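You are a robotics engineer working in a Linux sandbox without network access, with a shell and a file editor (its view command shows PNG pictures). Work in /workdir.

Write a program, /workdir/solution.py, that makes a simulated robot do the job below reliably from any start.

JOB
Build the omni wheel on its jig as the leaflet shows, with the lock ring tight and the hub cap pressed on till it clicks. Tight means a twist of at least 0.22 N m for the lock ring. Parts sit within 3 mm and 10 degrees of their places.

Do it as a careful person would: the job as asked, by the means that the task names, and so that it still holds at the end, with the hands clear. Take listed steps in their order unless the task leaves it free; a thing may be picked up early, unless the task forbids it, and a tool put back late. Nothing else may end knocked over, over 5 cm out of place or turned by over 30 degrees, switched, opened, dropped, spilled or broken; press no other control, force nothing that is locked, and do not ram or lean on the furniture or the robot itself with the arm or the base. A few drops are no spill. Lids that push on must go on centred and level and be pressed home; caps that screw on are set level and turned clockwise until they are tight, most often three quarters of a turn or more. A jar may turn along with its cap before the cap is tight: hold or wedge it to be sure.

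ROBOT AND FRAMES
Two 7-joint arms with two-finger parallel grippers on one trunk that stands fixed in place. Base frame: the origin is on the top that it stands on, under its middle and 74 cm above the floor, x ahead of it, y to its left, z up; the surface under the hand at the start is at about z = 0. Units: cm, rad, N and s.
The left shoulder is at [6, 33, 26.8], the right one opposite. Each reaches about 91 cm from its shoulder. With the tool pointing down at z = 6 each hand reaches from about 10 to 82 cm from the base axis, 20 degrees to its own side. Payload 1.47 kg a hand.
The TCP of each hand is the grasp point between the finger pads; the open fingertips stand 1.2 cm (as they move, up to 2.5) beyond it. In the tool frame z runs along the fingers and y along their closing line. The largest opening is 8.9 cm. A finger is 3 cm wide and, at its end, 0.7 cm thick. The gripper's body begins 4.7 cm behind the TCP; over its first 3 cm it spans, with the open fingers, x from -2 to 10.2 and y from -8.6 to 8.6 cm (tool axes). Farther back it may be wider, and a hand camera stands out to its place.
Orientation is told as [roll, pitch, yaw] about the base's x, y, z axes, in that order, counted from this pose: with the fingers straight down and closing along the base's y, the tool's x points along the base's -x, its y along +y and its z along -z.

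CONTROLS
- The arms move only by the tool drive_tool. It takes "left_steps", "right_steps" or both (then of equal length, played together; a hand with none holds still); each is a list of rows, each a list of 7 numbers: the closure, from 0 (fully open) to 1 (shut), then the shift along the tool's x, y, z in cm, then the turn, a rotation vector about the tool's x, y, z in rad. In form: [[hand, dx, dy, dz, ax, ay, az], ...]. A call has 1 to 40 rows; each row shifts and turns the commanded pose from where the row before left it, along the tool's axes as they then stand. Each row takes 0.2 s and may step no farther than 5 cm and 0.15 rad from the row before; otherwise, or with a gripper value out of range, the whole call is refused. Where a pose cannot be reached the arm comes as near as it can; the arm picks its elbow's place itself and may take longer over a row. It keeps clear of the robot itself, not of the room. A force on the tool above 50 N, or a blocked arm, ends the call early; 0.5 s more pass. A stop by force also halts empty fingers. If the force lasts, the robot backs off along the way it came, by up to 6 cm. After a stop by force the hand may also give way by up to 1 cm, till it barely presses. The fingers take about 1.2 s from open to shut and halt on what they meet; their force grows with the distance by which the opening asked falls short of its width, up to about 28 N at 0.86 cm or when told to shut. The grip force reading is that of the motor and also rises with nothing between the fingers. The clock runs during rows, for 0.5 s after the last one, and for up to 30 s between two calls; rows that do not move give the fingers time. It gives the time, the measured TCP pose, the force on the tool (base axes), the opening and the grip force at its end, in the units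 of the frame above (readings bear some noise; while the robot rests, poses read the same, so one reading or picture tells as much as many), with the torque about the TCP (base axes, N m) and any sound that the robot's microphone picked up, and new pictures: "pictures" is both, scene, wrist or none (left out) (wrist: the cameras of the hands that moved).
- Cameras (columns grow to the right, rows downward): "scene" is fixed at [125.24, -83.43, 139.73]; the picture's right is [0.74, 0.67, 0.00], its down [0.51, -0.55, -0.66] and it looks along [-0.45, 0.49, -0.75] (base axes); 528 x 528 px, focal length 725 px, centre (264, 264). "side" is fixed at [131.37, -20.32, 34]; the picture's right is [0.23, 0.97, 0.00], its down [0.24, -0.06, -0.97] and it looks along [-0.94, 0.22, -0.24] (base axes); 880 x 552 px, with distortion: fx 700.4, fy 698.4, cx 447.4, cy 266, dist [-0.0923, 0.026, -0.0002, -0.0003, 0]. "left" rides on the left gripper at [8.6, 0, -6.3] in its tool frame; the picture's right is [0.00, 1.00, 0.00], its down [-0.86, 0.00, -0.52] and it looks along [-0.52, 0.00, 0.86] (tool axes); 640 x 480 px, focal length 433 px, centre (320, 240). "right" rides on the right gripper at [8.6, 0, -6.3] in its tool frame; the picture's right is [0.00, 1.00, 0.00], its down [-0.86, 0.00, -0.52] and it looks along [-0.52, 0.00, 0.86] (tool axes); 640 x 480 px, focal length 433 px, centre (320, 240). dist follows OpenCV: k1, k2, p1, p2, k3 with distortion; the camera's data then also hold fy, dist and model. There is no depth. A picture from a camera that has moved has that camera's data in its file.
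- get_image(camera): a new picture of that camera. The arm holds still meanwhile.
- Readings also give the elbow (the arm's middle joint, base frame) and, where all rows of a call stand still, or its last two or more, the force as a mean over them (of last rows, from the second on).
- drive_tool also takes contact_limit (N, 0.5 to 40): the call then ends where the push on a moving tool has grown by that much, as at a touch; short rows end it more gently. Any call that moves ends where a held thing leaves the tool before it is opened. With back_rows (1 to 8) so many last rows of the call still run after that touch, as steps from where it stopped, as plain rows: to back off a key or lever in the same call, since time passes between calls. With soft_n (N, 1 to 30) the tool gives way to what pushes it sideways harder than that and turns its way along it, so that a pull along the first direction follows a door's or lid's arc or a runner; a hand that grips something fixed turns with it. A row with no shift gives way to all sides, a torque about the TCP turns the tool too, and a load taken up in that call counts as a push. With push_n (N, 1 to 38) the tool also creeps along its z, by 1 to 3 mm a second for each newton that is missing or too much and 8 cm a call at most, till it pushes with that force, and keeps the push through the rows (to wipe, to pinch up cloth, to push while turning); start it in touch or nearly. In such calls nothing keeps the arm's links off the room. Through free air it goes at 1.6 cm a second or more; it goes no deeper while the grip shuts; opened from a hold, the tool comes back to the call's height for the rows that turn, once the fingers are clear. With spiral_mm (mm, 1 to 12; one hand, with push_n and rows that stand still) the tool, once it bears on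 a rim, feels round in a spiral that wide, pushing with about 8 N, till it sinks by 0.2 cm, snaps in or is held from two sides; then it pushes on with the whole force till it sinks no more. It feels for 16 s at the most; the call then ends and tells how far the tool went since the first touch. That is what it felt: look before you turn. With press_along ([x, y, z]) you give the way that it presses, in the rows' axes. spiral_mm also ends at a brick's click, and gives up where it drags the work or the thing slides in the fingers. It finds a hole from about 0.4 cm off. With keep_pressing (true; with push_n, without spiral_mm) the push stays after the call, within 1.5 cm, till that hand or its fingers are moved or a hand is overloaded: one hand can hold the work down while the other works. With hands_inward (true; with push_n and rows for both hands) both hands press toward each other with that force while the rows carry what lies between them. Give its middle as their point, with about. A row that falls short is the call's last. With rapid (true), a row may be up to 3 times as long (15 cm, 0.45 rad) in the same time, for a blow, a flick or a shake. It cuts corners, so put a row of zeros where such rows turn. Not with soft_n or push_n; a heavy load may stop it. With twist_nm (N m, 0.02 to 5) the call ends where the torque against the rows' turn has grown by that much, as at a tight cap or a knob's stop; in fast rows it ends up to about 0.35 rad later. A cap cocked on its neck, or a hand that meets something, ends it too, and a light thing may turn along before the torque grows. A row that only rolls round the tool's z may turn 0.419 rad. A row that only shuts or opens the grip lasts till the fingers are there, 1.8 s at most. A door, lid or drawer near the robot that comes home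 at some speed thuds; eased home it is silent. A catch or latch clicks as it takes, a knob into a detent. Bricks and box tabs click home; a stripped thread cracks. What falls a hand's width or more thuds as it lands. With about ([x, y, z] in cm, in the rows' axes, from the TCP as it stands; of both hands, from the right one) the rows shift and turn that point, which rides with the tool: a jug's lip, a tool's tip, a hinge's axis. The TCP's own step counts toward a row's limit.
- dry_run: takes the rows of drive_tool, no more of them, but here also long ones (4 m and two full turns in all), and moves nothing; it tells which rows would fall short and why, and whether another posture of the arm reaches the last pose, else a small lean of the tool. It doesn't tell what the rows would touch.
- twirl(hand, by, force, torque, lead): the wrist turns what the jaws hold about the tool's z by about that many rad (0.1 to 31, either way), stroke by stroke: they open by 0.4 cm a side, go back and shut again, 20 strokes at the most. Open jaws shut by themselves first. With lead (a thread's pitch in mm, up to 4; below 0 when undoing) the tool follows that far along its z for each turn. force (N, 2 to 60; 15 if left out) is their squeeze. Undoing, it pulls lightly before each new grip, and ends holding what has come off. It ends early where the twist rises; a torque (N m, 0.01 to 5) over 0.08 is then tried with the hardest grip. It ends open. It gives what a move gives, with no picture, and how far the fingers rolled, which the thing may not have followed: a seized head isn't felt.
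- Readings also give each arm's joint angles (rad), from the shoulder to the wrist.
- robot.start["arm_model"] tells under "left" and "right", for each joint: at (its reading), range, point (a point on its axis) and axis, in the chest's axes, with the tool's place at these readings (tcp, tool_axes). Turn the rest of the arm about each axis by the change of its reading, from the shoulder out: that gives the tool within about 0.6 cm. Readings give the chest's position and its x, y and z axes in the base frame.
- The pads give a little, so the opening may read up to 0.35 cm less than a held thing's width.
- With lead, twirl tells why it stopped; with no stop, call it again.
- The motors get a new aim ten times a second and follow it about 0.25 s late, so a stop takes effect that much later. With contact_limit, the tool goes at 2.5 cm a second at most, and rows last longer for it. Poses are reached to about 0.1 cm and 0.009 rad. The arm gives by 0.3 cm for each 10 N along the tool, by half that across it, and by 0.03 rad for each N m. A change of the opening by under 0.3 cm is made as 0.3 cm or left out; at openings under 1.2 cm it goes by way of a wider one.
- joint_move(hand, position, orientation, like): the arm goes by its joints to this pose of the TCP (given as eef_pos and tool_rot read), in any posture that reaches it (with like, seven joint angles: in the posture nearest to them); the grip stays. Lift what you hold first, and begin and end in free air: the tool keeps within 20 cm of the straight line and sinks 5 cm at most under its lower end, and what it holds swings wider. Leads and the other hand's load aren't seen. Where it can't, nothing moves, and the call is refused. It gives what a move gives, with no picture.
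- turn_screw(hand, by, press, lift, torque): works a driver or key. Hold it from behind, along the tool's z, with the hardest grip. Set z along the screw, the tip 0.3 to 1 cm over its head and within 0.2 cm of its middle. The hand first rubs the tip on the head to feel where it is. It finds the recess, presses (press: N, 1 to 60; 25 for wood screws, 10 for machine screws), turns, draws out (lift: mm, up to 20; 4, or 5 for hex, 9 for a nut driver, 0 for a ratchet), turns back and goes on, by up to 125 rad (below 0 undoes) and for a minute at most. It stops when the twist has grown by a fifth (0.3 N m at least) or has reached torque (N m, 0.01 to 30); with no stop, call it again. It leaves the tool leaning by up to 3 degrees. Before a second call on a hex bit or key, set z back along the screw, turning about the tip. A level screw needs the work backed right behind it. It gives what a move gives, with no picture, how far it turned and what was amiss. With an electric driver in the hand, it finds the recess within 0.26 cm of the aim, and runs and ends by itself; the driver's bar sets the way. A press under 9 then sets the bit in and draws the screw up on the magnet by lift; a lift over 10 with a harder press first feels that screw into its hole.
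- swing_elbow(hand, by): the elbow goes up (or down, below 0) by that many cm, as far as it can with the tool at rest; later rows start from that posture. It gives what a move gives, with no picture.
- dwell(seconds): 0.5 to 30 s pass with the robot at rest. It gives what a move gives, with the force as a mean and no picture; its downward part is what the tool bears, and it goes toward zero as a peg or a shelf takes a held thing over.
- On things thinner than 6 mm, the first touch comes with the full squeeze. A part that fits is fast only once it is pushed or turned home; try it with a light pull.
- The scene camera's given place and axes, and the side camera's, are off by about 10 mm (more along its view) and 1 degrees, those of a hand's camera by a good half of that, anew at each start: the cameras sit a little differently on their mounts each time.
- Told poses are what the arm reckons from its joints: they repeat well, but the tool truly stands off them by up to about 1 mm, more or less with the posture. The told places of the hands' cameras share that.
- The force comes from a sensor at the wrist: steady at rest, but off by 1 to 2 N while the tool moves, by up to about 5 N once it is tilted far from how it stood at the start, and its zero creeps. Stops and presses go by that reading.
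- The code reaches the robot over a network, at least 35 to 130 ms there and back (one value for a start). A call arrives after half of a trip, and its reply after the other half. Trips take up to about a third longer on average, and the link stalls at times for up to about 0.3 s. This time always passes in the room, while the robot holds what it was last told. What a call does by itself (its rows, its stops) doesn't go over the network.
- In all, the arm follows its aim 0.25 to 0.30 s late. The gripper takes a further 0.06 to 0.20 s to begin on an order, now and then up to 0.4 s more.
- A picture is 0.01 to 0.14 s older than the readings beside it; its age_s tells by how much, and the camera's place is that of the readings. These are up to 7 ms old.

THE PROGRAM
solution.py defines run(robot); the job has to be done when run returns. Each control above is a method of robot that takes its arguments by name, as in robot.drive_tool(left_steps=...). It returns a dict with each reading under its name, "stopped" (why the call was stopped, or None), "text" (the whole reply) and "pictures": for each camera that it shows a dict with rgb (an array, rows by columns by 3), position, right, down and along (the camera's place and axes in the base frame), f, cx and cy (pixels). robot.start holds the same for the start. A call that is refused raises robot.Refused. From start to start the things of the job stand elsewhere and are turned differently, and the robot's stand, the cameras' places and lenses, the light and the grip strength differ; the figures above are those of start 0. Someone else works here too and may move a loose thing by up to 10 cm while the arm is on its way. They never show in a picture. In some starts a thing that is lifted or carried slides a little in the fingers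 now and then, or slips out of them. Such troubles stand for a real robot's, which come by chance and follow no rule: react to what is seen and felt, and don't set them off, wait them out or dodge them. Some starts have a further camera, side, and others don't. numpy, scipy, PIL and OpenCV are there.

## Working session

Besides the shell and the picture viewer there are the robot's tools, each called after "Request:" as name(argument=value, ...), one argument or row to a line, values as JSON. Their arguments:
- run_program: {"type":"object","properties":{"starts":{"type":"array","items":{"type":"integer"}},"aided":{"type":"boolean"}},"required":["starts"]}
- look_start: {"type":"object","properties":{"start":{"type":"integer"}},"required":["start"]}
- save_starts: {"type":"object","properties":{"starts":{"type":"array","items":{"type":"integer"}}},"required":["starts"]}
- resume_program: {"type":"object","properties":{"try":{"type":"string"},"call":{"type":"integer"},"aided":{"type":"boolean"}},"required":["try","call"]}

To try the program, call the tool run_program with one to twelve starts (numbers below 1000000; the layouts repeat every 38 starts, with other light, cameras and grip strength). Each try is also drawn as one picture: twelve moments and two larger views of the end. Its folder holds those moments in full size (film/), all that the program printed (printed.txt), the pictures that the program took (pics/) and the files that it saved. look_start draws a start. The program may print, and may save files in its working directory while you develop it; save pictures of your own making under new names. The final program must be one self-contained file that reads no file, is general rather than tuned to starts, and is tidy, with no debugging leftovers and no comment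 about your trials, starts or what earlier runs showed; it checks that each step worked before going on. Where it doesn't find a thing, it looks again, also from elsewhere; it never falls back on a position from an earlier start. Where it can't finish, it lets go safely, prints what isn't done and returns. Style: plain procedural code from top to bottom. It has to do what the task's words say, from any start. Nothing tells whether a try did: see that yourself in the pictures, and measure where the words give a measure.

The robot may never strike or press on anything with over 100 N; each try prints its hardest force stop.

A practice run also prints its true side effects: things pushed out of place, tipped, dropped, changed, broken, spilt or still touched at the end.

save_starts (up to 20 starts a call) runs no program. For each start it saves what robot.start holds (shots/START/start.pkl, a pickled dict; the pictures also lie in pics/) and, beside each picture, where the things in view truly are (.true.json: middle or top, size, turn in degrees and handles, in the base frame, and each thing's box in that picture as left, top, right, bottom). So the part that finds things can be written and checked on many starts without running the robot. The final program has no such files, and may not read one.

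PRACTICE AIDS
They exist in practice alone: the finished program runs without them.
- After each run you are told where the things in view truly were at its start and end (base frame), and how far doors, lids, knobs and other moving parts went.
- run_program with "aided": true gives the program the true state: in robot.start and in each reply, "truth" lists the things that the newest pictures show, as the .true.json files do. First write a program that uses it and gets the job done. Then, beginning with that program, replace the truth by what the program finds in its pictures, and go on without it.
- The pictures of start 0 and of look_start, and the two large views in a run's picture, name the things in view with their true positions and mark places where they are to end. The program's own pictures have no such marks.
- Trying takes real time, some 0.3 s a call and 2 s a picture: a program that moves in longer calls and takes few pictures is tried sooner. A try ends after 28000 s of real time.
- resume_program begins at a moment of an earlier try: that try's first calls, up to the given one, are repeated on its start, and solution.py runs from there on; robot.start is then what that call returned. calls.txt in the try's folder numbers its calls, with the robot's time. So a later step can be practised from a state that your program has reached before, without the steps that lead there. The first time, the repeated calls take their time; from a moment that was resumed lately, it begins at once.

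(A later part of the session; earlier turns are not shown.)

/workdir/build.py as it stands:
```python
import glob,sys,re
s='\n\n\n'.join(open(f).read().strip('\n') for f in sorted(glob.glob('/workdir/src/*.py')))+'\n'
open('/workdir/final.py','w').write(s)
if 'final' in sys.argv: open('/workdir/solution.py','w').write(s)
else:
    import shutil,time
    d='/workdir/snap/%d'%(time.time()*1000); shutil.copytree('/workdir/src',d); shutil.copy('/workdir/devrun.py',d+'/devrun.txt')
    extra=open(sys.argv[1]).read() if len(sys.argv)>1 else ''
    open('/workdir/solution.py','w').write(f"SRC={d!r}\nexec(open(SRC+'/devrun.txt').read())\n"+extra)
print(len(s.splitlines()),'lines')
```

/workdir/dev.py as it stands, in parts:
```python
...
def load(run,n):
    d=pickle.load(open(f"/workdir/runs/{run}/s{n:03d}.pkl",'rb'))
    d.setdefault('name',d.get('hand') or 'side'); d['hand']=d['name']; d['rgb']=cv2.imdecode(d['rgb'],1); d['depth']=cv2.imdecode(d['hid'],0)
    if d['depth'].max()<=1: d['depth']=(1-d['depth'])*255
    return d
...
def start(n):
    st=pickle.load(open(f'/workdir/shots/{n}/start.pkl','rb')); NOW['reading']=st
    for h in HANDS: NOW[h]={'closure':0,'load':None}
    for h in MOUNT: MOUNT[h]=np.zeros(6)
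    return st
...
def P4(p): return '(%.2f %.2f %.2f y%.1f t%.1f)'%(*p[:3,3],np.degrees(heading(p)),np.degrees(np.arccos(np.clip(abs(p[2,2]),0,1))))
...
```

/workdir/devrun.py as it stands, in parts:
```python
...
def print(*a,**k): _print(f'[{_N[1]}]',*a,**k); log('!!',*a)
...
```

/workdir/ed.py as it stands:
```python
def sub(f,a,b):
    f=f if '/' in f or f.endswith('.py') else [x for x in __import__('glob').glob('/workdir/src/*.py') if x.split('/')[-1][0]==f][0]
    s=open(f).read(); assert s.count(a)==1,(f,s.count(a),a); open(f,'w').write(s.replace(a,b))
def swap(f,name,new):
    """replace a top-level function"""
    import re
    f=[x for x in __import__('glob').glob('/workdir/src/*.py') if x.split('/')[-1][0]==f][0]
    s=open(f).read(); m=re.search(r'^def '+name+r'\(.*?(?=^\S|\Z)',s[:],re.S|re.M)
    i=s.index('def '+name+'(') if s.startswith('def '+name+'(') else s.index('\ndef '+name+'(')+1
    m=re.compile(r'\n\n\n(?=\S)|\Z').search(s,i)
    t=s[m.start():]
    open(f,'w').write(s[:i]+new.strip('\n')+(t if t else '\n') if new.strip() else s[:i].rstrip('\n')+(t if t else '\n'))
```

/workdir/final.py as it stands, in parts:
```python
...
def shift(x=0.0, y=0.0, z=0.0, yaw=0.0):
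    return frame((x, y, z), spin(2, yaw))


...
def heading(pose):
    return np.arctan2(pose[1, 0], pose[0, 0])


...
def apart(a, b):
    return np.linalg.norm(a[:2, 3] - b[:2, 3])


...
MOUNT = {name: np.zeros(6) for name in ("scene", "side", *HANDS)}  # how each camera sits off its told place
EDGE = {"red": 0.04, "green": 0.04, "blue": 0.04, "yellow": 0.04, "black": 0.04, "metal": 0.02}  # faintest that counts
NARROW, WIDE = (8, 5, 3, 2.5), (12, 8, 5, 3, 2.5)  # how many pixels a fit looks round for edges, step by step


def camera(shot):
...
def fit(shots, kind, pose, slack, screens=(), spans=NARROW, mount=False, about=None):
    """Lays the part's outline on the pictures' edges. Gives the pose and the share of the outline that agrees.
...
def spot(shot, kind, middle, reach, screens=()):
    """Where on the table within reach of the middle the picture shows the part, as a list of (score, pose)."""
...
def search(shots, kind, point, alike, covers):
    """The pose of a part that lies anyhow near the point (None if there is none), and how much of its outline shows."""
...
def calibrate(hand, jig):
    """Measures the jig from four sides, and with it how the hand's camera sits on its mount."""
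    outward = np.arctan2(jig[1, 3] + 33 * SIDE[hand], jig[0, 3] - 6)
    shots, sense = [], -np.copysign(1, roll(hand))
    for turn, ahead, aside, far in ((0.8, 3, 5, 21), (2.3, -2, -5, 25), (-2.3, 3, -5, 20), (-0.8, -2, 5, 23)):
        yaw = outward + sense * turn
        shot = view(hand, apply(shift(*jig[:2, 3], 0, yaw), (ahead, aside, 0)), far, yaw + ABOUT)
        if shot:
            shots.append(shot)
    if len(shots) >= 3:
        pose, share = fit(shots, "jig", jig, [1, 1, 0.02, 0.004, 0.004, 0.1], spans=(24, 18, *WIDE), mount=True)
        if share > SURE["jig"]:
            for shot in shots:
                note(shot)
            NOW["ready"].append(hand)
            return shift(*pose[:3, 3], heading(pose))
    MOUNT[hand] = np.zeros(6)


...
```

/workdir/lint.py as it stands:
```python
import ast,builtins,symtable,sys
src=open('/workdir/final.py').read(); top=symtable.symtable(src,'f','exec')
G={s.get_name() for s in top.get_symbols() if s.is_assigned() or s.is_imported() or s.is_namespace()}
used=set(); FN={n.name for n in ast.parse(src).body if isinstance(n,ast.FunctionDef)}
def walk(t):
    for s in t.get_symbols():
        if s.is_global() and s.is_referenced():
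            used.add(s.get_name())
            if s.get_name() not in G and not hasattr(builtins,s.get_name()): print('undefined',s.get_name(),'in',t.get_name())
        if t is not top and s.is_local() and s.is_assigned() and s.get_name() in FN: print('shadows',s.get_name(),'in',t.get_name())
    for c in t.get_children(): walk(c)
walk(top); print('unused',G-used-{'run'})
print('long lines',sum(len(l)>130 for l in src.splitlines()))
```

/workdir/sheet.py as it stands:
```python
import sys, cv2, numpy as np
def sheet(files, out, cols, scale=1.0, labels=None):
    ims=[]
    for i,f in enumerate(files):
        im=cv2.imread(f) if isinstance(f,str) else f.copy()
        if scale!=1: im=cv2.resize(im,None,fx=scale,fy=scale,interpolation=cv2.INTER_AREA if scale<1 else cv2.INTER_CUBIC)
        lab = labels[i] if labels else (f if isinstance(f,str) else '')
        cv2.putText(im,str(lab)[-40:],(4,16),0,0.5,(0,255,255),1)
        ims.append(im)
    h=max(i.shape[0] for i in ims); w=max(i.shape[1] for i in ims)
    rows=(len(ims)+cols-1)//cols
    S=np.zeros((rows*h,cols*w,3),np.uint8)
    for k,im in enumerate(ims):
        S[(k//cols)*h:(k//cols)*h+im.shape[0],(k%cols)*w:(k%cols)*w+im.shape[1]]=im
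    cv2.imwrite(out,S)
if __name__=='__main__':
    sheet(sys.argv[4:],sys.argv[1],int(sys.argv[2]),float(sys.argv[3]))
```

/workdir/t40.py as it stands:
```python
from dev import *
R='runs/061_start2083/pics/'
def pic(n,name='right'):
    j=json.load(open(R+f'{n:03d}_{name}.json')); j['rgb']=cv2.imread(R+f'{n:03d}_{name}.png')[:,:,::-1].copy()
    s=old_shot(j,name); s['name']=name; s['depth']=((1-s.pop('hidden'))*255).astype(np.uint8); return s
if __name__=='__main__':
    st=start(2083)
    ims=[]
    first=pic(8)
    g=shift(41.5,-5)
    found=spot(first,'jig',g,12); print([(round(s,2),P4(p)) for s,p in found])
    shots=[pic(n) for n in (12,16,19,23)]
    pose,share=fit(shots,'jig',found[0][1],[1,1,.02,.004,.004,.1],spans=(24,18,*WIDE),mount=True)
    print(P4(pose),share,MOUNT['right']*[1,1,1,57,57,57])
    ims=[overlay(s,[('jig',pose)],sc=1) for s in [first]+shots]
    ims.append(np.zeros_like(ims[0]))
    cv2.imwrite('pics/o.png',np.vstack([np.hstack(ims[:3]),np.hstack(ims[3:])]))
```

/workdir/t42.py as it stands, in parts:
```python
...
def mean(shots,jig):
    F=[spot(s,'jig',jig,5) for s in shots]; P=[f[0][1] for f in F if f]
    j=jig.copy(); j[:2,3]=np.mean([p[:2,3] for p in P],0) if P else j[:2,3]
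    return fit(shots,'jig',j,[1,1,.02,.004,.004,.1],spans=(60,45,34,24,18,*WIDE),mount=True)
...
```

```bash
cd /workdir; PYTHONPATH=. python3 - <<'EOF'
from ed import *
sub('f','''    if len(shots) >= 3:
        pose, share = fit(shots, "jig", jig, [1, 1, 0.02, 0.004, 0.004, 0.1], spans=(24, 18, *WIDE), mount=True)
''','''    sightings = [pose[:3, 3] for shot in shots for _, pose in spot(shot, "jig", jig, 5)[:1]]
    if len(sightings) >= 3:
        middle = shift(*np.mean(sightings, 0), heading(jig))  # the camera's offset cancels out round the jig
        pose, share = fit(shots, "jig", middle, [1, 1, 0.02, 0.004, 0.004, 0.1], spans=VAST, mount=True)
''')
sub('c','''NARROW, WIDE = (8, 5, 3, 2.5), (12, 8, 5, 3, 2.5)  # how many pixels a fit looks round for edges, step by step
''','''NARROW, WIDE = (8, 5, 3, 2.5), (12, 8, 5, 3, 2.5)  # how many pixels a fit looks round for edges, step by step
VAST = (100, 80, 60, 45, 34, 24, 18, *WIDE)
''')
EOF
cat > t43.py <<'EOF'
from t40 import *
st=start(2083)
for ns in ((12,16,19,23),(30,34,37,41),(57,60,64,67)):
    MOUNT['right']=np.zeros(6)
    jig=spot(pic(8),'jig',shift(41.5,-5),12)[0][1]
    shots=[pic(n) for n in ns]
    S=[pose[:3,3] for shot in shots for _,pose in spot(shot,'jig',jig,5)[:1]]
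    pose,share=fit(shots,'jig',shift(*np.mean(S,0),heading(jig)),[1,1,.02,.004,.004,.1],spans=VAST,mount=True)
    print(len(S),P4(pose),share,MOUNT['right']*[1,1,1,57,57,57])
EOF
python3 t43.py; tail -75 runs/061_start2080/calls.txt | tr '\n' ';'; ls runs/061_start2080/pics | grep png | tail -18 | tr '\n' ' '
python3 - <<'EOF'
import cv2,glob,numpy as np
F=sorted(glob.glob('/workdir/runs/061_start2080/pics/*.png'))[-20:]
T=[cv2.putText(cv2.resize(cv2.imread(f),(400,300)),f.split('/')[-1],(5,20),0,.6,(0,0,255),2) for f in F]
cv2.imwrite('/workdir/pics/o.png',np.vstack([np.hstack(T[i:i+5]) for i in range(0,20,5)]))
EOF
```

```text
4 (41.50 -4.98 0.00 y90.1 t0.1) 0.9760956175298805 [ 0.21  -1.247 -0.227  0.057 -0.312 -0.481]
4 (41.51 -4.98 0.00 y90.0 t0.1) 0.9809069212410502 [ 0.165 -1.187 -0.235  0.198 -0.217 -0.342]
4 (41.51 -5.00 0.00 y90.0 t0.1) 0.9529505582137161 [ 0.207 -1.222 -0.234  0.138 -0.296 -0.371]
522 812.1 s joint_move;523 813.1 s dwell;524 813.2 s get_image;525 816.1 s joint_move;526 817.1 s dwell;527 817.2 s get_image;528 826.7 s joint_move;529 827.7 s dwell;530 827.8 s get_image;531 831.0 s joint_move;532 832.1 s dwell;533 832.1 s get_image;534 835.1 s joint_move;535 836.2 s dwell;536 836.2 s get_image;537 845.9 s drive_tool;538 848.2 s joint_move;539 850.6 s drive_tool;540 855.0 s drive_tool;541 856.6 s drive_tool;542 858.1 s drive_tool;543 862.8 s drive_tool;544 867.6 s joint_move;545 868.8 s drive_tool;546 870.8 s drive_tool;547 872.6 s drive_tool;548 874.0 s drive_tool;549 874.8 s drive_tool;550 876.2 s drive_tool;551 878.9 s joint_move;552 880.7 s drive_tool;553 881.8 s dwell;554 881.9 s get_image;555 884.4 s joint_move;556 885.5 s dwell;557 885.6 s get_image;558 888.5 s joint_move;559 889.5 s dwell;560 889.6 s get_image;561 899.1 s joint_move;562 900.2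 s dwell;563 900.3 s get_image;564 903.3 s joint_move;565 904.4 s dwell;566 904.4 s get_image;567 907.3 s joint_move;568 908.4 s dwell;569 908.5 s get_image;570 919.5 s drive_tool;571 921.4 s joint_move;572 922.4 s dwell;573 922.5 s get_image;574 926.9 s joint_move;575 927.9 s drive_tool;576 929.0 s dwell;577 929.1 s get_image;578 930.0 s drive_tool;579 932.4 s drive_tool;580 934.0 s drive_tool;581 935.1 s dwell;582 935.1 s get_image;583 936.6 s drive_tool;584 939.0 s joint_move;585 940.0 s dwell;586 940.1 s get_image;587 942.1 s drive_tool;588 943.1 s dwell;589 943.2 s get_image;590 944.1 s drive_tool;591 945.7 s drive_tool;592 947.5 s drive_tool;593 949.1 s drive_tool;594 950.3 s drive_tool;595 951.1 s drive_tool;596 952.3 s drive_tool;564_right.png 567_right.png 571_right.png 574_right.png 577_right.png 580_right.png 583_right.png 602_right.png 605_right.png 608_right.png 612_right.png 615_right.png 618_right.png 622_right.png 626_right.png 631_right.png 635_right.png 638_right.png 
```

View /workdir/pics/o.png

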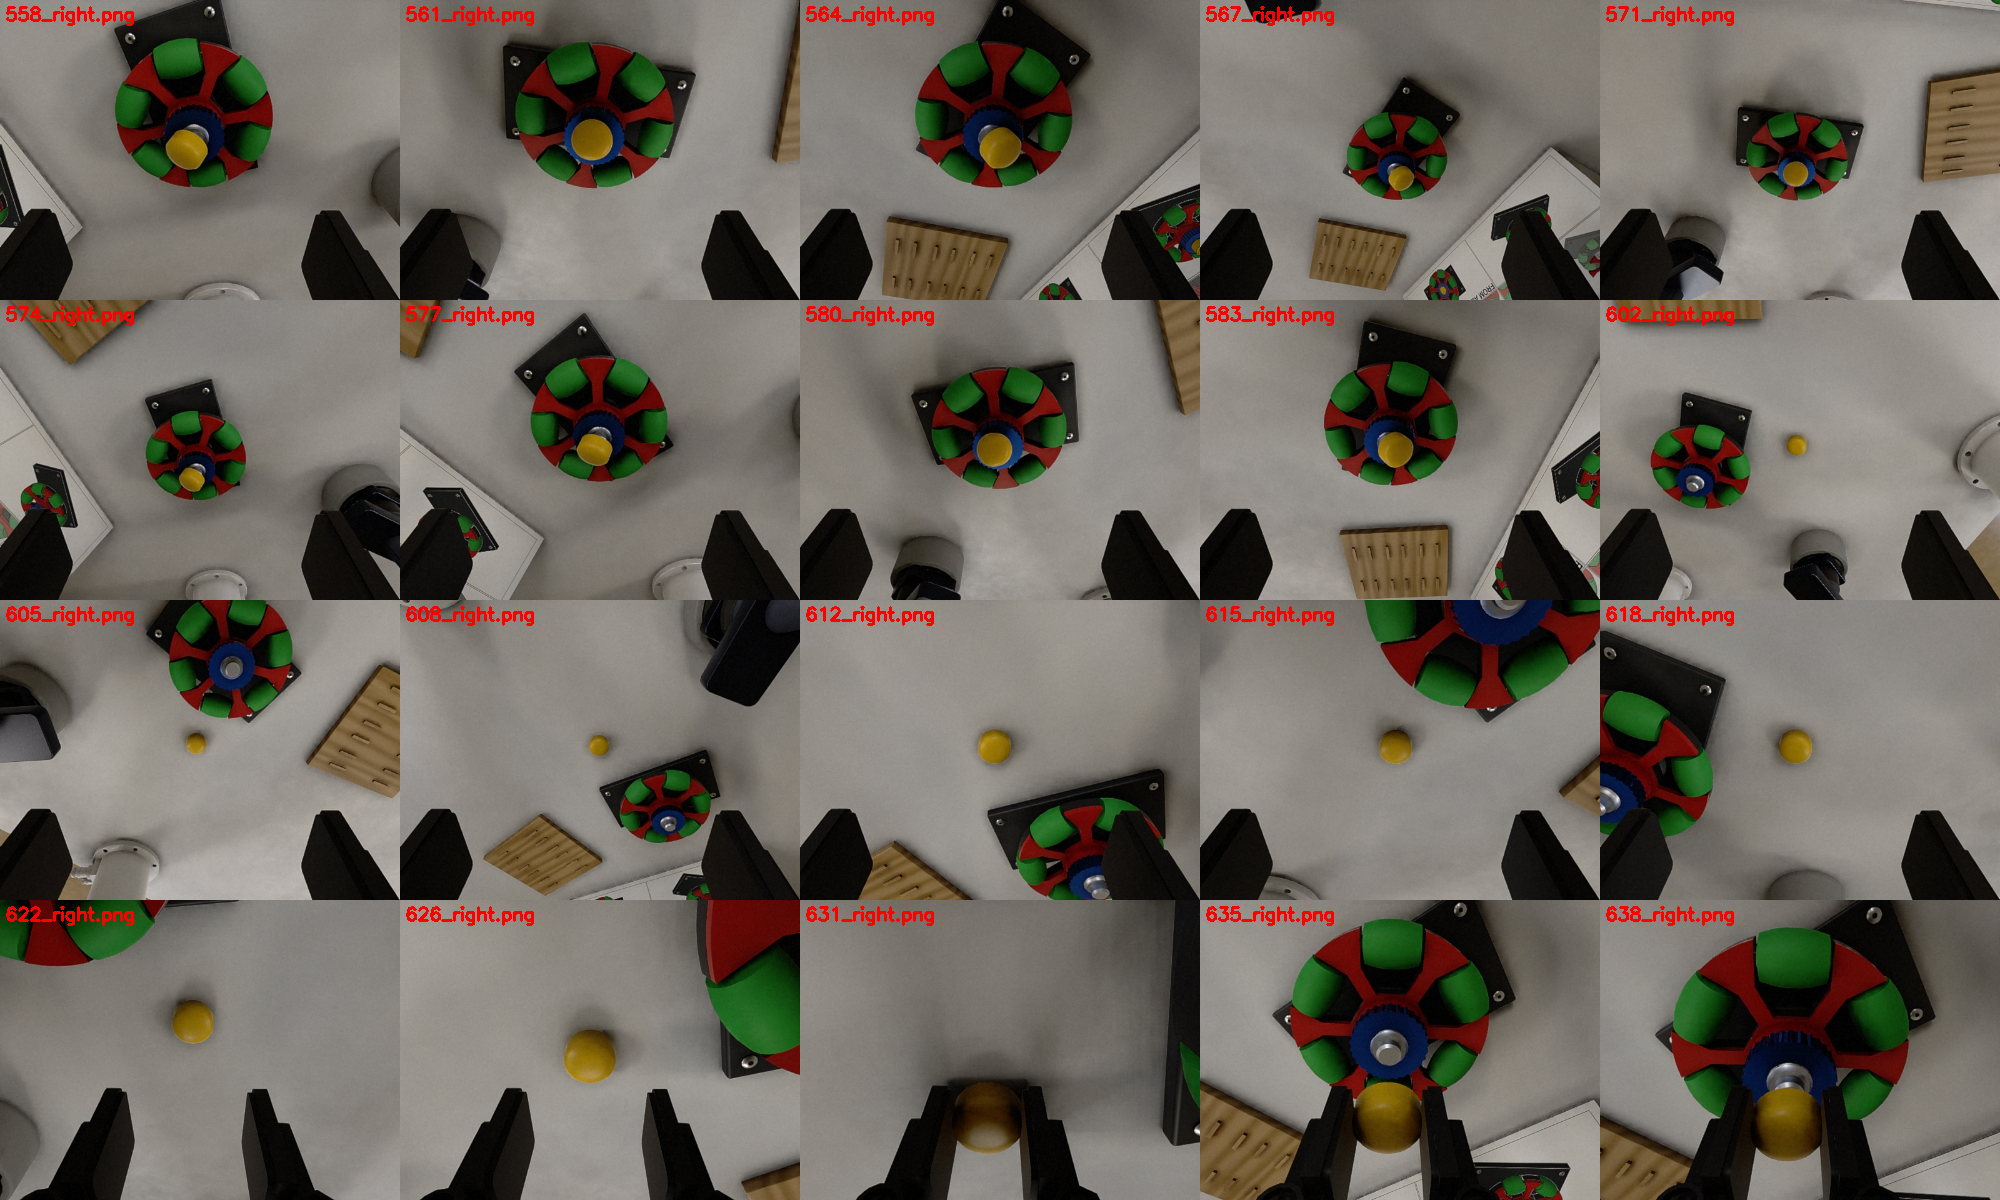

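```bash
cd /workdir; sed -n 488,521p runs/061_start2080/calls.txt | tr '\n' ';'
python3 - <<'EOF'
import cv2,glob,numpy as np
F=sorted(glob.glob('/workdir/runs/061_start2080/pics/*.png'))[-25:-19]
T=[cv2.putText(cv2.imread(f),f.split('/')[-1],(5,20),0,.6,(0,0,255),2) for f in F]
cv2.imwrite('/workdir/pics/o.png',np.vstack([np.hstack(T[i:i+3]) for i in range(0,6,3)]))
EOF
```

```text
488 765.1 s drive_tool;489 767.3 s joint_move;490 769.2 s joint_move;491 770.3 s dwell;492 770.4 s get_image;493 772.2 s drive_tool;494 773.3 s dwell;495 773.4 s get_image;496 774.2 s drive_tool;497 776.1 s drive_tool;498 778.0 s drive_tool;499 779.8 s drive_tool;500 781.6 s drive_tool;501 782.8 s drive_tool;502 783.6 s drive_tool;503 785.2 s drive_tool;504 786.2 s drive_tool;505 788.1 s drive_tool;506 789.9 s drive_tool;507 791.1 s drive_tool;508 791.9 s drive_tool;509 795.1 s joint_move;510 797.3 s drive_tool;511 798.4 s dwell;512 798.4 s get_image;513 801.5 s joint_move;514 802.5 s dwell;515 802.6 s get_image;516 805.6 s joint_move;517 806.7 s dwell;518 806.8 s get_image;519 808.0 s joint_move;520 809.1 s dwell;521 809.1 s get_image;
```

View /workdir/pics/o.png

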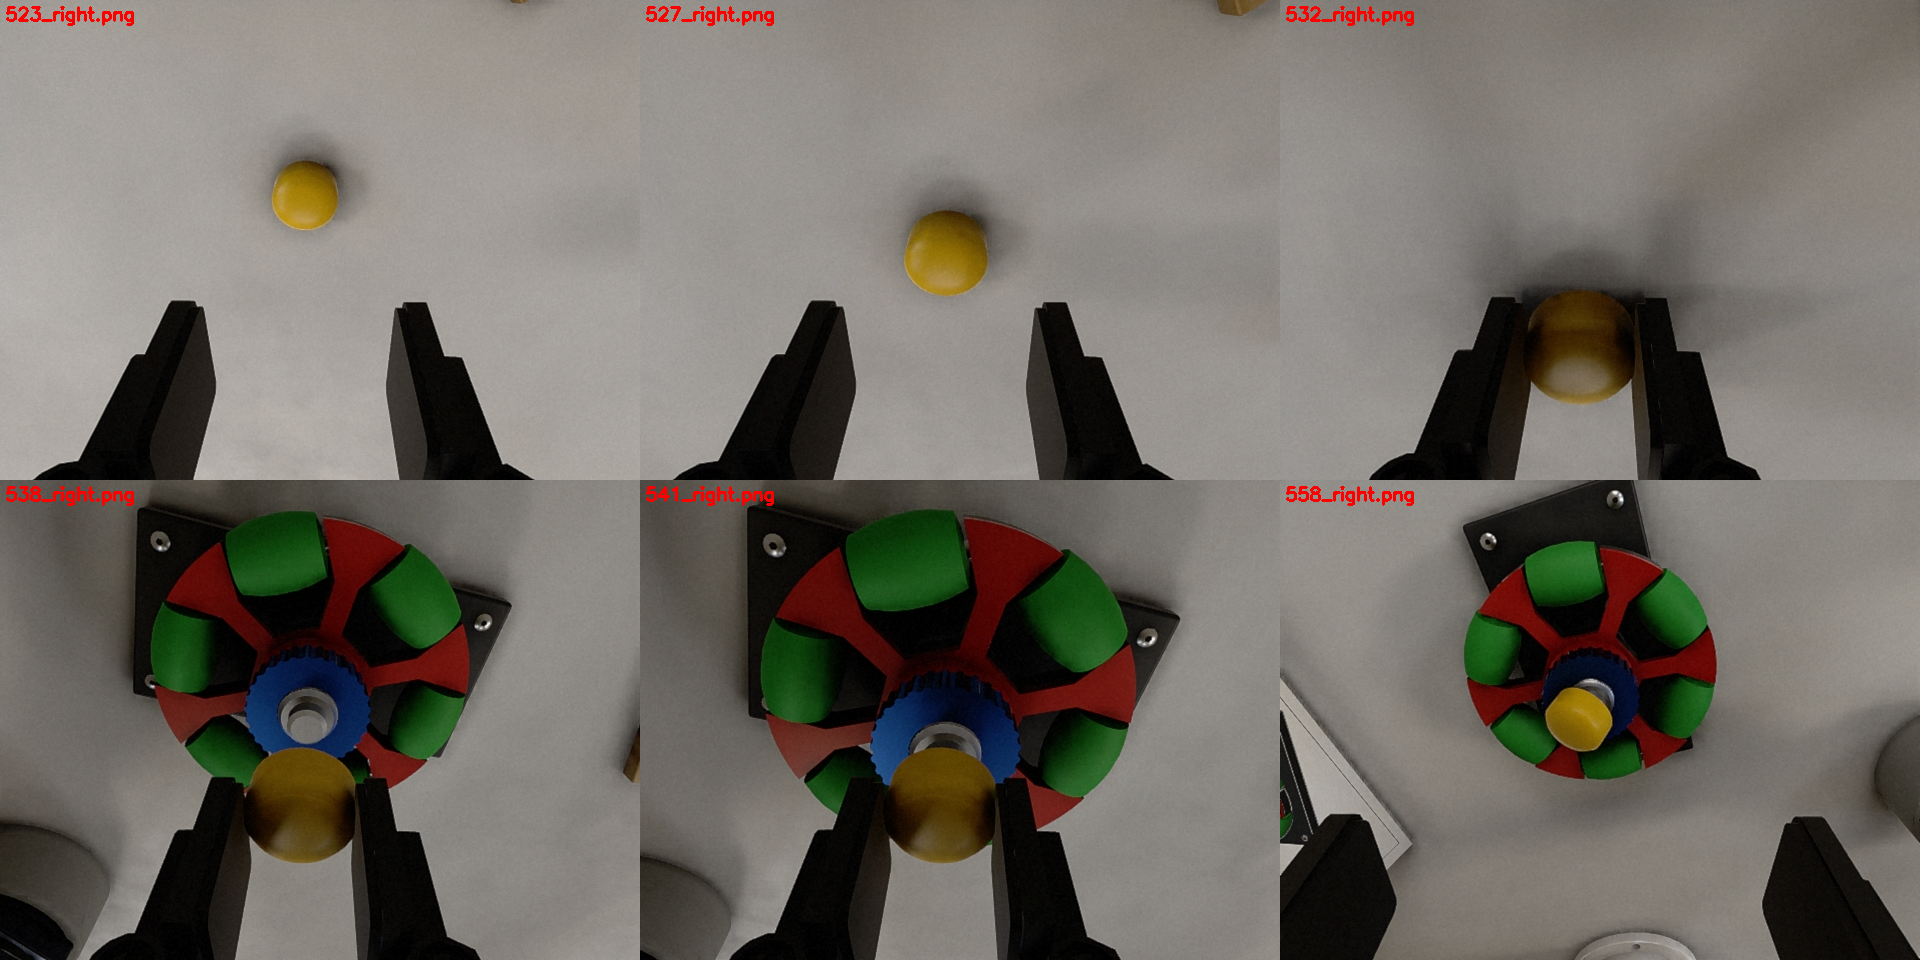

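```bash
cd /workdir; python3 wrapl.py -v; python3 lint.py; python3 build.py
```

```text
unused set()
long lines 0
1898 lines
```

Request:
run_program(
  starts=[2079,2083,2086,2087],
  aided=true,
)

```text
start 2079: the program ran to its end; ended at 818 s after 510 calls; force stops 0; side effects: none; picture: runs/063_start2079/film.png
truly, at the start (base frame, cm): wheel hub middle [40.6, -14.0, 2.8], turned -104.0 degrees; grooved plate middle [17.5, -3.8, 0.5], turned 178.0 degrees; cover plate middle [35.6, 5.3, 0.7], turned -115.0 degrees; roller middle [30.1, -46.0, 2.4], turned -150.0 degrees; roller middle [34.0, -53.0, 2.4], turned 30.0 degrees; roller middle [34.4, -43.5, 2.4], turned -150.0 degrees; roller middle [38.3, -50.5, 2.4], turned 30.0 degrees; roller middle [38.8, -41.1, 2.4], turned -150.0 degrees; roller middle [42.8, -48.0, 2.4], turned -150.0 degrees; lock ring middle [14.8, -42.2, 0.6], turned 120.0 degrees; hub cap middle [45.6, -26.8, 0.8], turned -134.0 degrees; wheel leaflet middle [59.6, -29.2, 13.3], turned -88.0 degrees
truly, at the end (base frame, cm): wheel hub middle [31.5, -25.0, 5.3], turned -94.0 degrees; grooved plate middle [31.5, -25.0, 4.2], turned -155.0 degrees; cover plate middle [31.5, -25.0, 5.3], turned -155.0 degrees; roller middle [31.0, -30.1, 4.3], turned 85.0 degrees; roller middle [32.0, -19.8, 4.3], turned -95.0 degrees; roller middle [35.8, -28.0, 4.3], turned -35.0 degrees; roller middle [26.8, -27.2, 4.3], turned -156.0 degrees; roller middle [36.2, -22.8, 4.3], turned 25.0 degrees; roller middle [27.3, -22.0, 4.3], turned -35.0 degrees; lock ring middle [31.5, -25.0, 6.5], turned -173.0 degrees; hub cap middle [31.5, -25.0, 8.2], turned -134.0 degrees; wheel leaflet middle [59.6, -29.2,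 13.3], turned -88.0 degrees; roller board middle [36.2, -47.2, 0.7], turned -60.0 degrees
[45] hub: joint_move was refused: it found no way there; nothing moved
[45] hub: no hand reaches it
[47] hub: joint_move was refused: it found no way there; nothing moved
[506] The wheel is built.

start 2083: the program ran to its end; ended at 733 s after 460 calls; force stops 0; side effects: none; picture: runs/063_start2083/film.png
truly, at the start (base frame, cm): wheel hub middle [15.8, -0.9, 2.8], turned 96.0 degrees; grooved plate middle [29.1, 12.2, 0.5], turned -77.0 degrees; cover plate middle [37.9, 30.4, 0.7], turned -138.0 degrees; roller middle [23.8, -24.3, 2.4], turned -179.0 degrees; roller middle [23.8, -32.3, 2.4], turned 1.0 degrees; roller middle [28.8, -24.2, 2.4], turned -179.0 degrees; roller middle [28.8, -32.2, 2.4], turned 1.0 degrees; roller middle [33.8, -24.1, 2.4], turned -179.0 degrees; roller middle [33.9, -32.1, 2.4], turned -179.0 degrees; lock ring middle [31.3, -13.7, 0.6], turned -66.0 degrees; hub cap middle [41.8, 10.1, 0.8], turned -60.0 degrees; wheel leaflet middle [68.5, -10.3, 13.3], turned -94.0 degrees; roller board middle [28.8, -28.2, 0.7], turned -89.0 degrees
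truly, at the end (base frame, cm): wheel hub middle [41.5, -5.0, 5.3], turned 145.0 degrees; grooved plate middle [41.5, -5.0, 4.2], turned -95.0 degrees; cover plate middle [41.5, -5.0, 5.3], turned -155.0 degrees; roller middle [45.8, -8.0, 4.3], turned -35.0 degrees; roller middle [36.8, -7.2, 4.3], turned 25.0 degrees; roller middle [46.3, -2.8, 4.3], turned -155.0 degrees; roller middle [41.1, -10.2, 4.3], turned -95.0 degrees; roller middle [42.0, 0.2, 4.3], turned -95.0 degrees; roller middle [37.3, -2.0, 4.3], turned -35.0 degrees; lock ring middle [41.5, -5.0, 6.5], turned -73.0 degrees; hub cap middle [41.5, -5.0, 8.2], turned -75.0 degrees; wheel leaflet middle [68.5, -10.3, 13.3], turned -94.0 degrees; roller board middle [28.9, -28.2, 0.7], turned -89.0 degrees
[460] The wheel is built.

start 2086: the program ran to its end; ended at 772 s after 476 calls; force stops 0; side effects: none; picture: runs/063_start2086/film.png
truly, at the start (base frame, cm): wheel hub middle [42.2, -30.2, 2.8], turned -128.0 degrees; grooved plate middle [22.0, 11.5, 0.5], turned -73.0 degrees; cover plate middle [52.0, 15.4, 0.7], turned 161.0 degrees; roller middle [18.1, -43.4, 2.4], turned -146.0 degrees; roller middle [22.4, -50.1, 2.4], turned 34.0 degrees; roller middle [22.2, -40.6, 2.4], turned -146.0 degrees; roller middle [26.6, -47.4, 2.4], turned 34.0 degrees; roller middle [26.4, -37.9, 2.4], turned -146.0 degrees; roller middle [30.8, -44.5, 2.4], turned -146.0 degrees; lock ring middle [22.2, -6.1, 0.6], turned -84.0 degrees; hub cap middle [43.6, -44.4, 0.8], turned -98.0 degrees; wheel leaflet middle [64.8, -18.7, 13.3], turned -90.0 degrees
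truly, at the end (base frame, cm): wheel hub middle [36.5, -15.0, 5.3], turned -155.0 degrees; grooved plate middle [36.5, -15.0, 4.1], turned -97.0 degrees; cover plate middle [36.5, -15.0, 5.3], turned 145.0 degrees; roller middle [32.3, -11.9, 4.3], turned -37.0 degrees; roller middle [41.3, -12.9, 4.3], turned 23.0 degrees; roller middle [31.8, -17.1, 4.3], turned 23.0 degrees; roller middle [40.7, -18.1, 4.3], turned -37.0 degrees; roller middle [37.1, -9.8, 4.3], turned -97.0 degrees; roller middle [36.0, -20.2, 4.3], turned 83.0 degrees; lock ring middle [36.5, -15.0, 6.5], turned -142.0 degrees; hub cap middle [36.5, -15.0, 8.2], turned -53.0 degrees; wheel leaflet middle [64.8, -18.7, 13.3], turned -90.0 degrees; roller board middle [24.3, -44.1, 0.7], turned -56.0 degrees
[373] lock ring: it has been moved
[476] The wheel is built.

start 2087: the program ran to its end; ended at 838 s after 544 calls; force stops 0; side effects: none; picture: runs/063_start2087/film.png
truly, at the start (base frame, cm): wheel hub middle [25.8, -13.4, 2.8], turned -164.0 degrees; grooved plate middle [-4.7, 14.7, 0.5], turned -140.0 degrees; cover plate middle [18.0, 24.6, 0.7], turned -72.0 degrees; roller middle [39.6, -17.7, 2.4], turned -138.0 degrees; roller middle [44.9, -23.8, 2.4], turned 42.0 degrees; roller middle [43.4, -14.4, 2.4], turned -138.0 degrees; roller middle [48.6, -20.4, 2.4], turned 42.0 degrees; roller middle [47.1, -11.1, 2.4], turned -138.0 degrees; roller middle [52.4, -17.0, 2.4], turned -138.0 degrees; lock ring middle [16.1, -20.0, 0.6], turned 71.0 degrees; hub cap middle [45.7, 0.5, 0.8], turned 104.0 degrees; roller board middle [46.0, -17.4, 0.7], turned -48.0 degrees; wheel leaflet middle [54.4, 16.1, 13.3], turned -40.0 degrees
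truly, at the end (base frame, cm): wheel hub middle [25.8, 4.6, 5.3], turned -168.0 degrees; grooved plate middle [25.8, 4.6, 4.1], turned -110.0 degrees; cover plate middle [25.8, 4.6, 5.3], turned -110.0 degrees; roller middle [27.6, 9.5, 4.3], turned -111.0 degrees; roller middle [29.0, 0.6, 4.3], turned -51.0 degrees; roller middle [23.9, -0.3, 4.3], turned 70.0 degrees; roller middle [30.9, 5.4, 4.3], turned -170.0 degrees; roller middle [20.6, 3.7, 4.3], turned -170.0 degrees; roller middle [22.4, 8.6, 4.3], turned 130.0 degrees; lock ring middle [25.8, 4.6, 6.5], turned 70.0 degrees; hub cap middle [25.8, 4.6, 8.2], turned 85.0 degrees; wheel leaflet middle [54.4, 16.1, 13.3], turned -40.0 degrees; roller board middle [45.7, -17.7, 0.7], turned -48.0 degrees
[93] grooved plate: it is not where it seemed to be
[369] cover plate: the grip is not right
[544] The wheel is built.
```

```bash
cd /workdir; sed -n 1,45p runs/063_start2079/log.txt | cut -c1-230; echo; grep -h -E "twirl|snap" runs/063*/log.txt | cut -c1-330
```

```text
[0 t=0 r=20] fence (59.80 -28.80 0.00 y-88.4 t0.0) 1.5
[17 t=50 r=81]   fit calibrate jig [2, 3, 4, 5] (31.62 -25.01 -0.00 y90.0 t0.1) 0.94  [-0.15 -0.25 -0.58  0.12  0.04 -0.  ]
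[21 t=60 r=94] fence (59.50 -29.40 0.00 y-87.3 t0.0) 1.5
[40 t=89 r=116]   fit calibrate jig [7, 8, 9, 10] (31.47 -25.00 -0.00 y90.1 t0.1) 0.97  [ 0.33  0.09 -0.25  0.53 -0.6   0.51]
[40 t=89 r=123] plan_grip hub (13.34 -31.04 0.00 y0.0 t0.0) right lean 0.90 direct False q [ 1.95 -0.6  -1.69  2.8  -0.57  1.39 -2.67]
[42 t=104 r=130] refused right [ 1.15 -0.73 -0.76  2.71 -0.2   1.41 -1.73] [ 1.51 -0.68 -1.1   2.77 -0.37  1.71 -2.71] [-0.14  0.2  -0.06  1.8   0.01  1.14 -1.61]
[45 t=107 r=133] refused right [ 1.39 -0.68 -0.99  2.76 -0.31  1.63 -2.48] [ 1.51 -0.68 -1.1   2.77 -0.37  1.71 -2.71] [-0.14  0.2  -0.06  1.8   0.01  1.14 -1.61]
[45 t=107 r=133] !! hub: joint_move was refused: it found no way there; nothing moved
[45 t=107 r=138] !! hub: no hand reaches it
[45 t=107 r=140] plan_grip hub (13.34 -31.04 0.00 y0.0 t0.0) right lean 0.90 direct False q [ 1.95 -0.6  -1.69  2.8  -0.57  1.39 -2.67]
[45 t=107 r=144] refused right [ 1.39 -0.68 -0.99  2.76 -0.31  1.63 -2.48] [ 1.51 -0.68 -1.1   2.77 -0.37  1.71 -2.71] [-0.14  0.2  -0.06  1.8   0.01  1.14 -1.61]
[47 t=116 r=146] refused right [ 1.45 -0.66 -1.05  2.77 -0.34  1.68 -2.65] [ 1.51 -0.68 -1.1   2.77 -0.37  1.71 -2.71] [-0.14  0.2  -0.06  1.8   0.01  1.14 -1.61]
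[47 t=116 r=146] !! hub: joint_move was refused: it found no way there; nothing moved
[49 t=116 r=152] plan_grip hub (42.06 -15.01 0.00 y0.0 t0.0) left lean -0.00 direct True q [ 0.93  0.66  0.    1.66 -0.    0.81 -0.64]
[59 t=136 r=166]   fit fit_round hub [13] (40.73 -14.07 0.00 y-14.2 t0.0) 0.60   err 0.13 -0.07 0.00 yaw 30 
[59 t=136 r=166]   fit fit_round hub [13] (40.73 -14.05 0.00 y16.1 t0.0) 0.80   err 0.13 -0.05 0.00 yaw 0 
[59 t=136 r=166]   fit fit_round hub [13] (40.73 -14.05 0.00 y16.0 t0.0) 0.81   err 0.13 -0.05 0.00 yaw 0 
[59 t=136 r=166]   fit fit_round hub [13] (40.73 -14.05 0.00 y16.2 t0.0) 0.81   err 0.13 -0.05 0.00 yaw 0 
[59 t=136 r=166]   fit fit_round hub [13] (40.73 -14.05 0.00 y16.2 t0.0) 0.81   err 0.13 -0.05 0.00 yaw 0 
[59 t=136 r=166]   fit fit_round hub [13] (40.73 -14.05 0.00 y16.4 t0.0) 0.80   err 0.13 -0.05 0.00 yaw 0 
[59 t=136 r=166] fit_round hub [13] (40.73 -14.05 0.00 y16.2 t0.0) 0.81 mid [ 40.73 -14.05   2.8 ] tilt 0 truth [([40.6, -14.0, 2.8], 0)] [-104.0]
[59 t=136 r=167] plan_grip hub (40.73 -14.05 0.00 y16.2 t0.0) left lean -0.00 direct True q [ 0.93  0.62 -0.    1.74  0.    0.78 -0.35]
[63 t=141 r=170]   fit fit_round hub [13, 14] (40.70 -13.97 -0.16 y-19.8 t0.0) 0.61   err 0.10 0.03 -0.16 yaw 24 
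[63 t=141 r=171]   fit fit_round hub [13, 14] (40.70 -13.99 -0.14 y16.3 t0.0) 0.77   err 0.10 0.01 -0.14 yaw 0 
[63 t=141 r=171]   fit fit_round hub [13, 14] (40.70 -13.99 -0.14 y16.4 t0.0) 0.77   err 0.10 0.01 -0.14 yaw 0 
[63 t=141 r=171]   fit fit_round hub [13, 14] (40.70 -13.99 -0.14 y16.4 t0.0) 0.77   err 0.10 0.01 -0.14 yaw 0 
[63 t=141 r=171]   fit fit_round hub [13, 14] (40.70 -13.99 -0.14 y16.4 t0.0) 0.77   err 0.10 0.01 -0.14 yaw 0 
[63 t=141 r=171]   fit fit_round hub [13, 14] (40.70 -13.99 -0.14 y16.5 t0.0) 0.78   err 0.10 0.01 -0.14 yaw 0 
[63 t=141 r=171] fit_round hub [13, 14] (40.70 -13.99 -0.14 y16.5 t0.0) 0.78 mid [ 40.7  -13.99   2.66] tilt 0 truth [([40.6, -14.0, 2.8], 0)] [-104.0]
[63 t=141 r=171]   fit take hub [14] (40.72 -14.09 0.00 y16.6 t0.0) 0.69   err 0.12 -0.09 0.00 yaw 1 
[68 t=147 r=176]   fit take hub [15] (40.80 -14.05 0.00 y16.8 t0.0) 0.88   err 0.10 -0.05 0.00 yaw -0 
[68 t=147 r=176] seen_in_hand 0.90 ()
[72 t=152 r=182] seen_in_hand 0.86 (0.7163398692810459,)
[72 t=152 r=182] check_load [ 0.03 -0.   -0.01  0.    0.    0.  ] w 2.8
[72 t=152 r=182]   fit remeasure jig [16] (31.64 -25.02 -0.00 y90.1 t0.0) 0.99  
[75 t=156 r=187] seen_in_hand 0.84 (0.7163398692810459,)
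[75 t=156 r=187] check_load [-0.01  0.   -0.02  0.    0.    0.  ] w 2.8
[77 t=160 r=191]     drive_tool {'contact_limit': 4} (31.62 -25.08 6.63 y-60.1 t0.6) F [-0.1, 0.1, 0.4] T [-0.02, 0.0, 0.01] stopped in row 10 (left hand): touch
[77 t=160 r=191] bring (31.64 -25.02 2.50 y30.1 t0.0) part (31.65 -25.08 2.47 y29.9 t0.3) q [ 1.16  0.73 -0.    1.47  0.    0.93  0.1 ]
[79 t=163 r=193] let_go (31.65 -25.08 2.47 y29.9 t0.3) up 1.00 tool (31.64 -25.03 12.58 y-60.1 t0.6)
[91 t=180 r=207]   fit judge hub [18, 19, 20] (31.66 -25.00 2.40 y89.9 t0.3) 0.83   err 0.16 -0.00 -0.10 yaw -0 
[91 t=180 r=207] judge hub True [ 0.02 -0.01 -0.1  -0.    0.   -0.  ]
[91 t=180 r=207] mount =========== hub done
[91 t=180 r=207] plan_grip grooved plate (18.24 -3.99 0.00 y57.3 t0.0) left lean -0.00 direct True q [ 1.25  0.17  0.    2.54  0.    0.42 -1.41]
[96 t=186 r=213]   fit fit_round grooved plate [21] (17.54 -3.87 0.00 y58.3 t0.0) 0.87   err 0.04 -0.07 0.00 yaw 0 

[463 t=748 r=1009]     twirl {} (31.58 -25.01 8.63 y116.9 t0.3) F [0.0, 0.0, -0.4] T [-0.01, 0.01, 0.01] fingers rolled: 6.301 | strokes: 3
[467 t=767 r=1044]     twirl {} (31.57 -25.00 8.65 y-68.7 t0.3) F [-0.1, 0.1, -0.3] T [-0.02, -0.01, 0.01] fingers rolled: 0.524 | strokes: 2 | stopped: the twist at the wrist rose to the torque asked for
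[502 t=812 r=1094]     drive_tool {'push_n': 10} (31.65 -25.10 10.43 y149.7 t6.0) F [-2.4, 5.6, 9.0] T [0.18, 0.06, 0.02] heard: snap
[417 t=665 r=856]     twirl {} (41.39 -4.96 8.60 y133.3 t0.2) F [0.1, 0.0, 0.3] T [0.0, 0.02, 0.0] fingers rolled: 6.301 | strokes: 3
[421 t=683 r=886]     twirl {} (41.44 -5.14 8.75 y-89.8 t0.4) F [0.3, 0.2, 0.2] T [-0.02, 0.05, -0.01] fingers rolled: 0.175 | strokes: 2 | stopped: the twist at the wrist rose to the torque asked for
[456 t=728 r=935]     drive_tool {'push_n': 10} (41.50 -4.99 10.29 y44.5 t0.3) F [-3.2, 3.5, 8.3] T [0.03, 0.11, 0.01] heard: snap
[437 t=723 r=979]     twirl {} (36.49 -14.99 8.61 y-38.5 t0.2) F [-0.1, -0.1, -0.3] T [0.01, -0.02, 0.0] fingers rolled: 5.061 | strokes: 4 | stopped: the twist at the wrist rose to the torque asked for
[472 t=767 r=1025]     drive_tool {'push_n': 10} (36.44 -14.90 10.28 y134.9 t0.2) F [-4.5, -0.7, 9.4] T [0.01, 0.12, 0.0] heard: snap
[505 t=791 r=1011]     twirl {} (25.70 4.48 8.69 y-114.0 t0.3) F [0.5, -0.3, -0.5] T [0.04, 0.08, -0.01] fingers rolled: 4.73 | strokes: 4 | stopped: the twist at the wrist rose to the torque asked for
[540 t=833 r=1058]     drive_tool {'push_n': 10} (25.73 4.52 10.31 y-19.6 t0.4) F [-0.6, 3.9, 9.5] T [0.17, 0.05, -0.02] heard: snap
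```

```bash
cd /workdir; cat > t44.py <<'EOF'
from dev import *
import re,os
for run in sorted(glob.glob('runs/056*')+glob.glob('runs/063*')+glob.glob('runs/047*')+glob.glob('runs/046*')):
    f=run+'/log.txt'
    if not os.path.exists(f): continue
    L=open(f).read().split('\n'); r=run.split('/')[1]
    # last shot of the survey
    c=[l for l in L if 'fit calibrate' in l]
    if len(c)<2: continue
    n=int(re.search(r'(\d+)\] \(',c[-1]).group(1))+1
    try: d=load(r,n)
    except Exception: continue
    T={}
    for k in range(1,n+30):
        try: e=pickle.load(open(f'{run}/s{k:03d}.pkl','rb'))
        except Exception: break
        for t in e['reading'].get('truth',[]): T.setdefault(t['name'],t['centre'])
    S=d['state']['SEEN']
    for kind in ('hub','grooved plate','cover plate','lock ring','hub cap'):
        t=T.get({'hub':'wheel hub'}.get(kind,kind))
        if t is None: continue
        tr=[s for s,p in S[kind] if np.hypot(p[0,3]-t[0],p[1,3]-t[1])<4]
        best=max(tr,default=0)
        bad=[(round(float(s),2),p[:2,3].round(0).tolist(),round(min(apart(p,shift(6,33)),apart(p,shift(6,-33))),1),round(apart(p,shift()),1)) for s,p in S[kind] if s>best]
        if bad: print(r,kind,'true',round(float(best),2),t[:2],bad)
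EOF
python3 t44.py | sed 's/np.float64//g' | cut -c1-260
```

```text
047_start1902 grooved plate true 0.83 [16.4, 8.9] [(1.45, [70.0, -67.0], (72.3), (96.7))]
047_start1904 hub true 0.0 [40.8, -27.7] [(0.52, [1.0, -10.0], (23.7), (10.0))]
047_start1905 hub true 0.0 [41.2, -18.2] [(0.5, [10.0, 29.0], (5.3), (30.7))]
047_start1914 hub true 0.0 [6.9, -14.0] [(0.45, [2.0, -5.0], (28.6), (5.1))]
047_start1915 hub true 0.0 [21.0, -24.7] [(0.56, [9.0, -28.0], (6.1), (29.2)), (0.59, [72.0, 1.0], (73.3), (72.1))]
047_start1915 grooved plate true 0.6 [33.0, 7.3] [(1.45, [26.0, -3.0], (36.0), (26.6)), (1.45, [45.0, -96.0], (73.8), (105.8))]
047_start1918 hub true 0.0 [29.8, -31.7] [(0.45, [11.0, -33.0], (5.2), (34.4))]
047_start1918 grooved plate true 0.91 [27.4, 24.7] [(1.49, [80.0, 21.0], (75.1), (82.9))]
047_start1919 hub true 0.0 [16.8, -4.5] [(1.47, [12.0, -29.0], (7.0), (31.2)), (0.6, [17.0, 0.0], (34.4), (17.1)), (0.52, [68.0, 35.0], (61.6), (76.2)), (0.52, [10.0, -36.0], (5.3), (37.5))]
047_start1921 hub true 0.0 [37.1, -18.2] [(1.52, [12.0, -29.0], (7.5), (31.1)), (0.62, [9.0, -28.0], (5.8), (29.1)), (0.48, [10.0, -38.0], (6.0), (38.9))]
047_start1922 hub true 0.0 [15.7, -22.5] [(0.51, [13.0, -36.0], (7.3), (38.0)), (0.46, [3.0, 23.0], (10.5), (23.2)), (0.48, [4.0, -2.0], (30.8), (4.6))]
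047_start1922 cover plate true 0.0 [27.3, 24.9] [(0.8, [28.0, 20.0], (25.0), (34.2))]
047_start1923 hub true 0.0 [37.7, 9.0] [(0.51, [7.0, -1.0], (31.6), (6.9)), (0.49, [74.0, 13.0], (71.0), (75.4)), (0.46, [79.0, 7.0], (77.6), (79.6))]
056_start2031 hub true 0.0 [37.1, -25.2] [(0.56, [55.0, 57.0], (55.0), (79.7)), (0.47, [14.0, -31.0], (8.3), (34.5)), (0.47, [13.0, -36.0], (7.6), (38.1))]
056_start2039 hub true 0.0 [24.5, 1.0] [(0.56, [10.0, 38.0], (6.4), (39.2)), (0.51, [46.0, -62.0], (49.3), (77.1)), (0.5, [44.0, -56.0], (44.2), (70.9)), (0.62, [23.0, -3.0], (34.2), (23.2))]
056_start2040 hub true 0.0 [17.3, -3.3] [(1.53, [10.0, -29.0], (5.9), (30.8)), (0.46, [12.0, -33.0], (6.0), (34.7))]
056_start2041 hub true 0.0 [40.6, -14.0] [(1.46, [13.0, -32.0], (7.5), (34.8))]
056_start2043 hub true 0.0 [52.8, 14.2] [(0.48, [14.0, 30.0], (8.5), (33.0)), (0.48, [85.0, -46.0], (79.6), (96.2)), (0.48, [72.0, -46.0], (67.1), (85.2))]
056_start2044 hub true 0.0 [28.1, -13.9] [(0.58, [5.0, 1.0], (32.1), (5.5)), (0.53, [13.0, -30.0], (7.2), (32.4)), (0.49, [11.0, 34.0], (5.6), (36.1))]
056_start2045 hub true 0.0 [15.8, -0.9] [(0.5, [9.0, -28.0], (5.9), (29.1))]
056_start2047 hub true 0.0 [15.0, 8.8] [(0.5, [74.0, 48.0], (69.3), (87.9)), (0.45, [4.0, -24.0], (9.5), (24.1)), (0.55, [83.0, 6.0], (81.8), (83.5)), (0.46, [10.0, -3.0], (30.0), (10.7))]
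056_start2049 hub true 0.0 [25.8, -13.4] [(0.48, [2.0, 28.0], (5.9), (28.4)), (0.45, [5.0, -26.0], (6.7), (26.9))]
056_start2049 grooved plate true 0.75 [-4.7, 14.7] [(1.46, [37.0, -9.0], (39.6), (38.3)), (1.45, [15.0, -8.0], (26.7), (16.9)), (1.5, [6.0, 14.0], (18.6), (15.6))]
063_start2079 hub true 0.0 [40.6, -14.0] [(1.0, [13.0, -31.0], (7.6), (33.8))]
063_start2083 hub true 0.0 [15.8, -0.9] [(0.48, [11.0, 33.0], (5.5), (35.3)), (0.46, [8.0, -30.0], (3.3), (31.1))]
063_start2086 hub true 0.0 [42.2, -30.2] [(0.68, [81.0, 49.0], (76.5), (94.4)), (0.52, [89.0, 32.0], (83.1), (94.5)), (0.47, [78.0, 28.0], (72.4), (83.0))]
063_start2087 grooved plate true 0.83 [-4.7, 14.7] [(1.46, [72.0, -13.0], (68.8), (73.0))]
```

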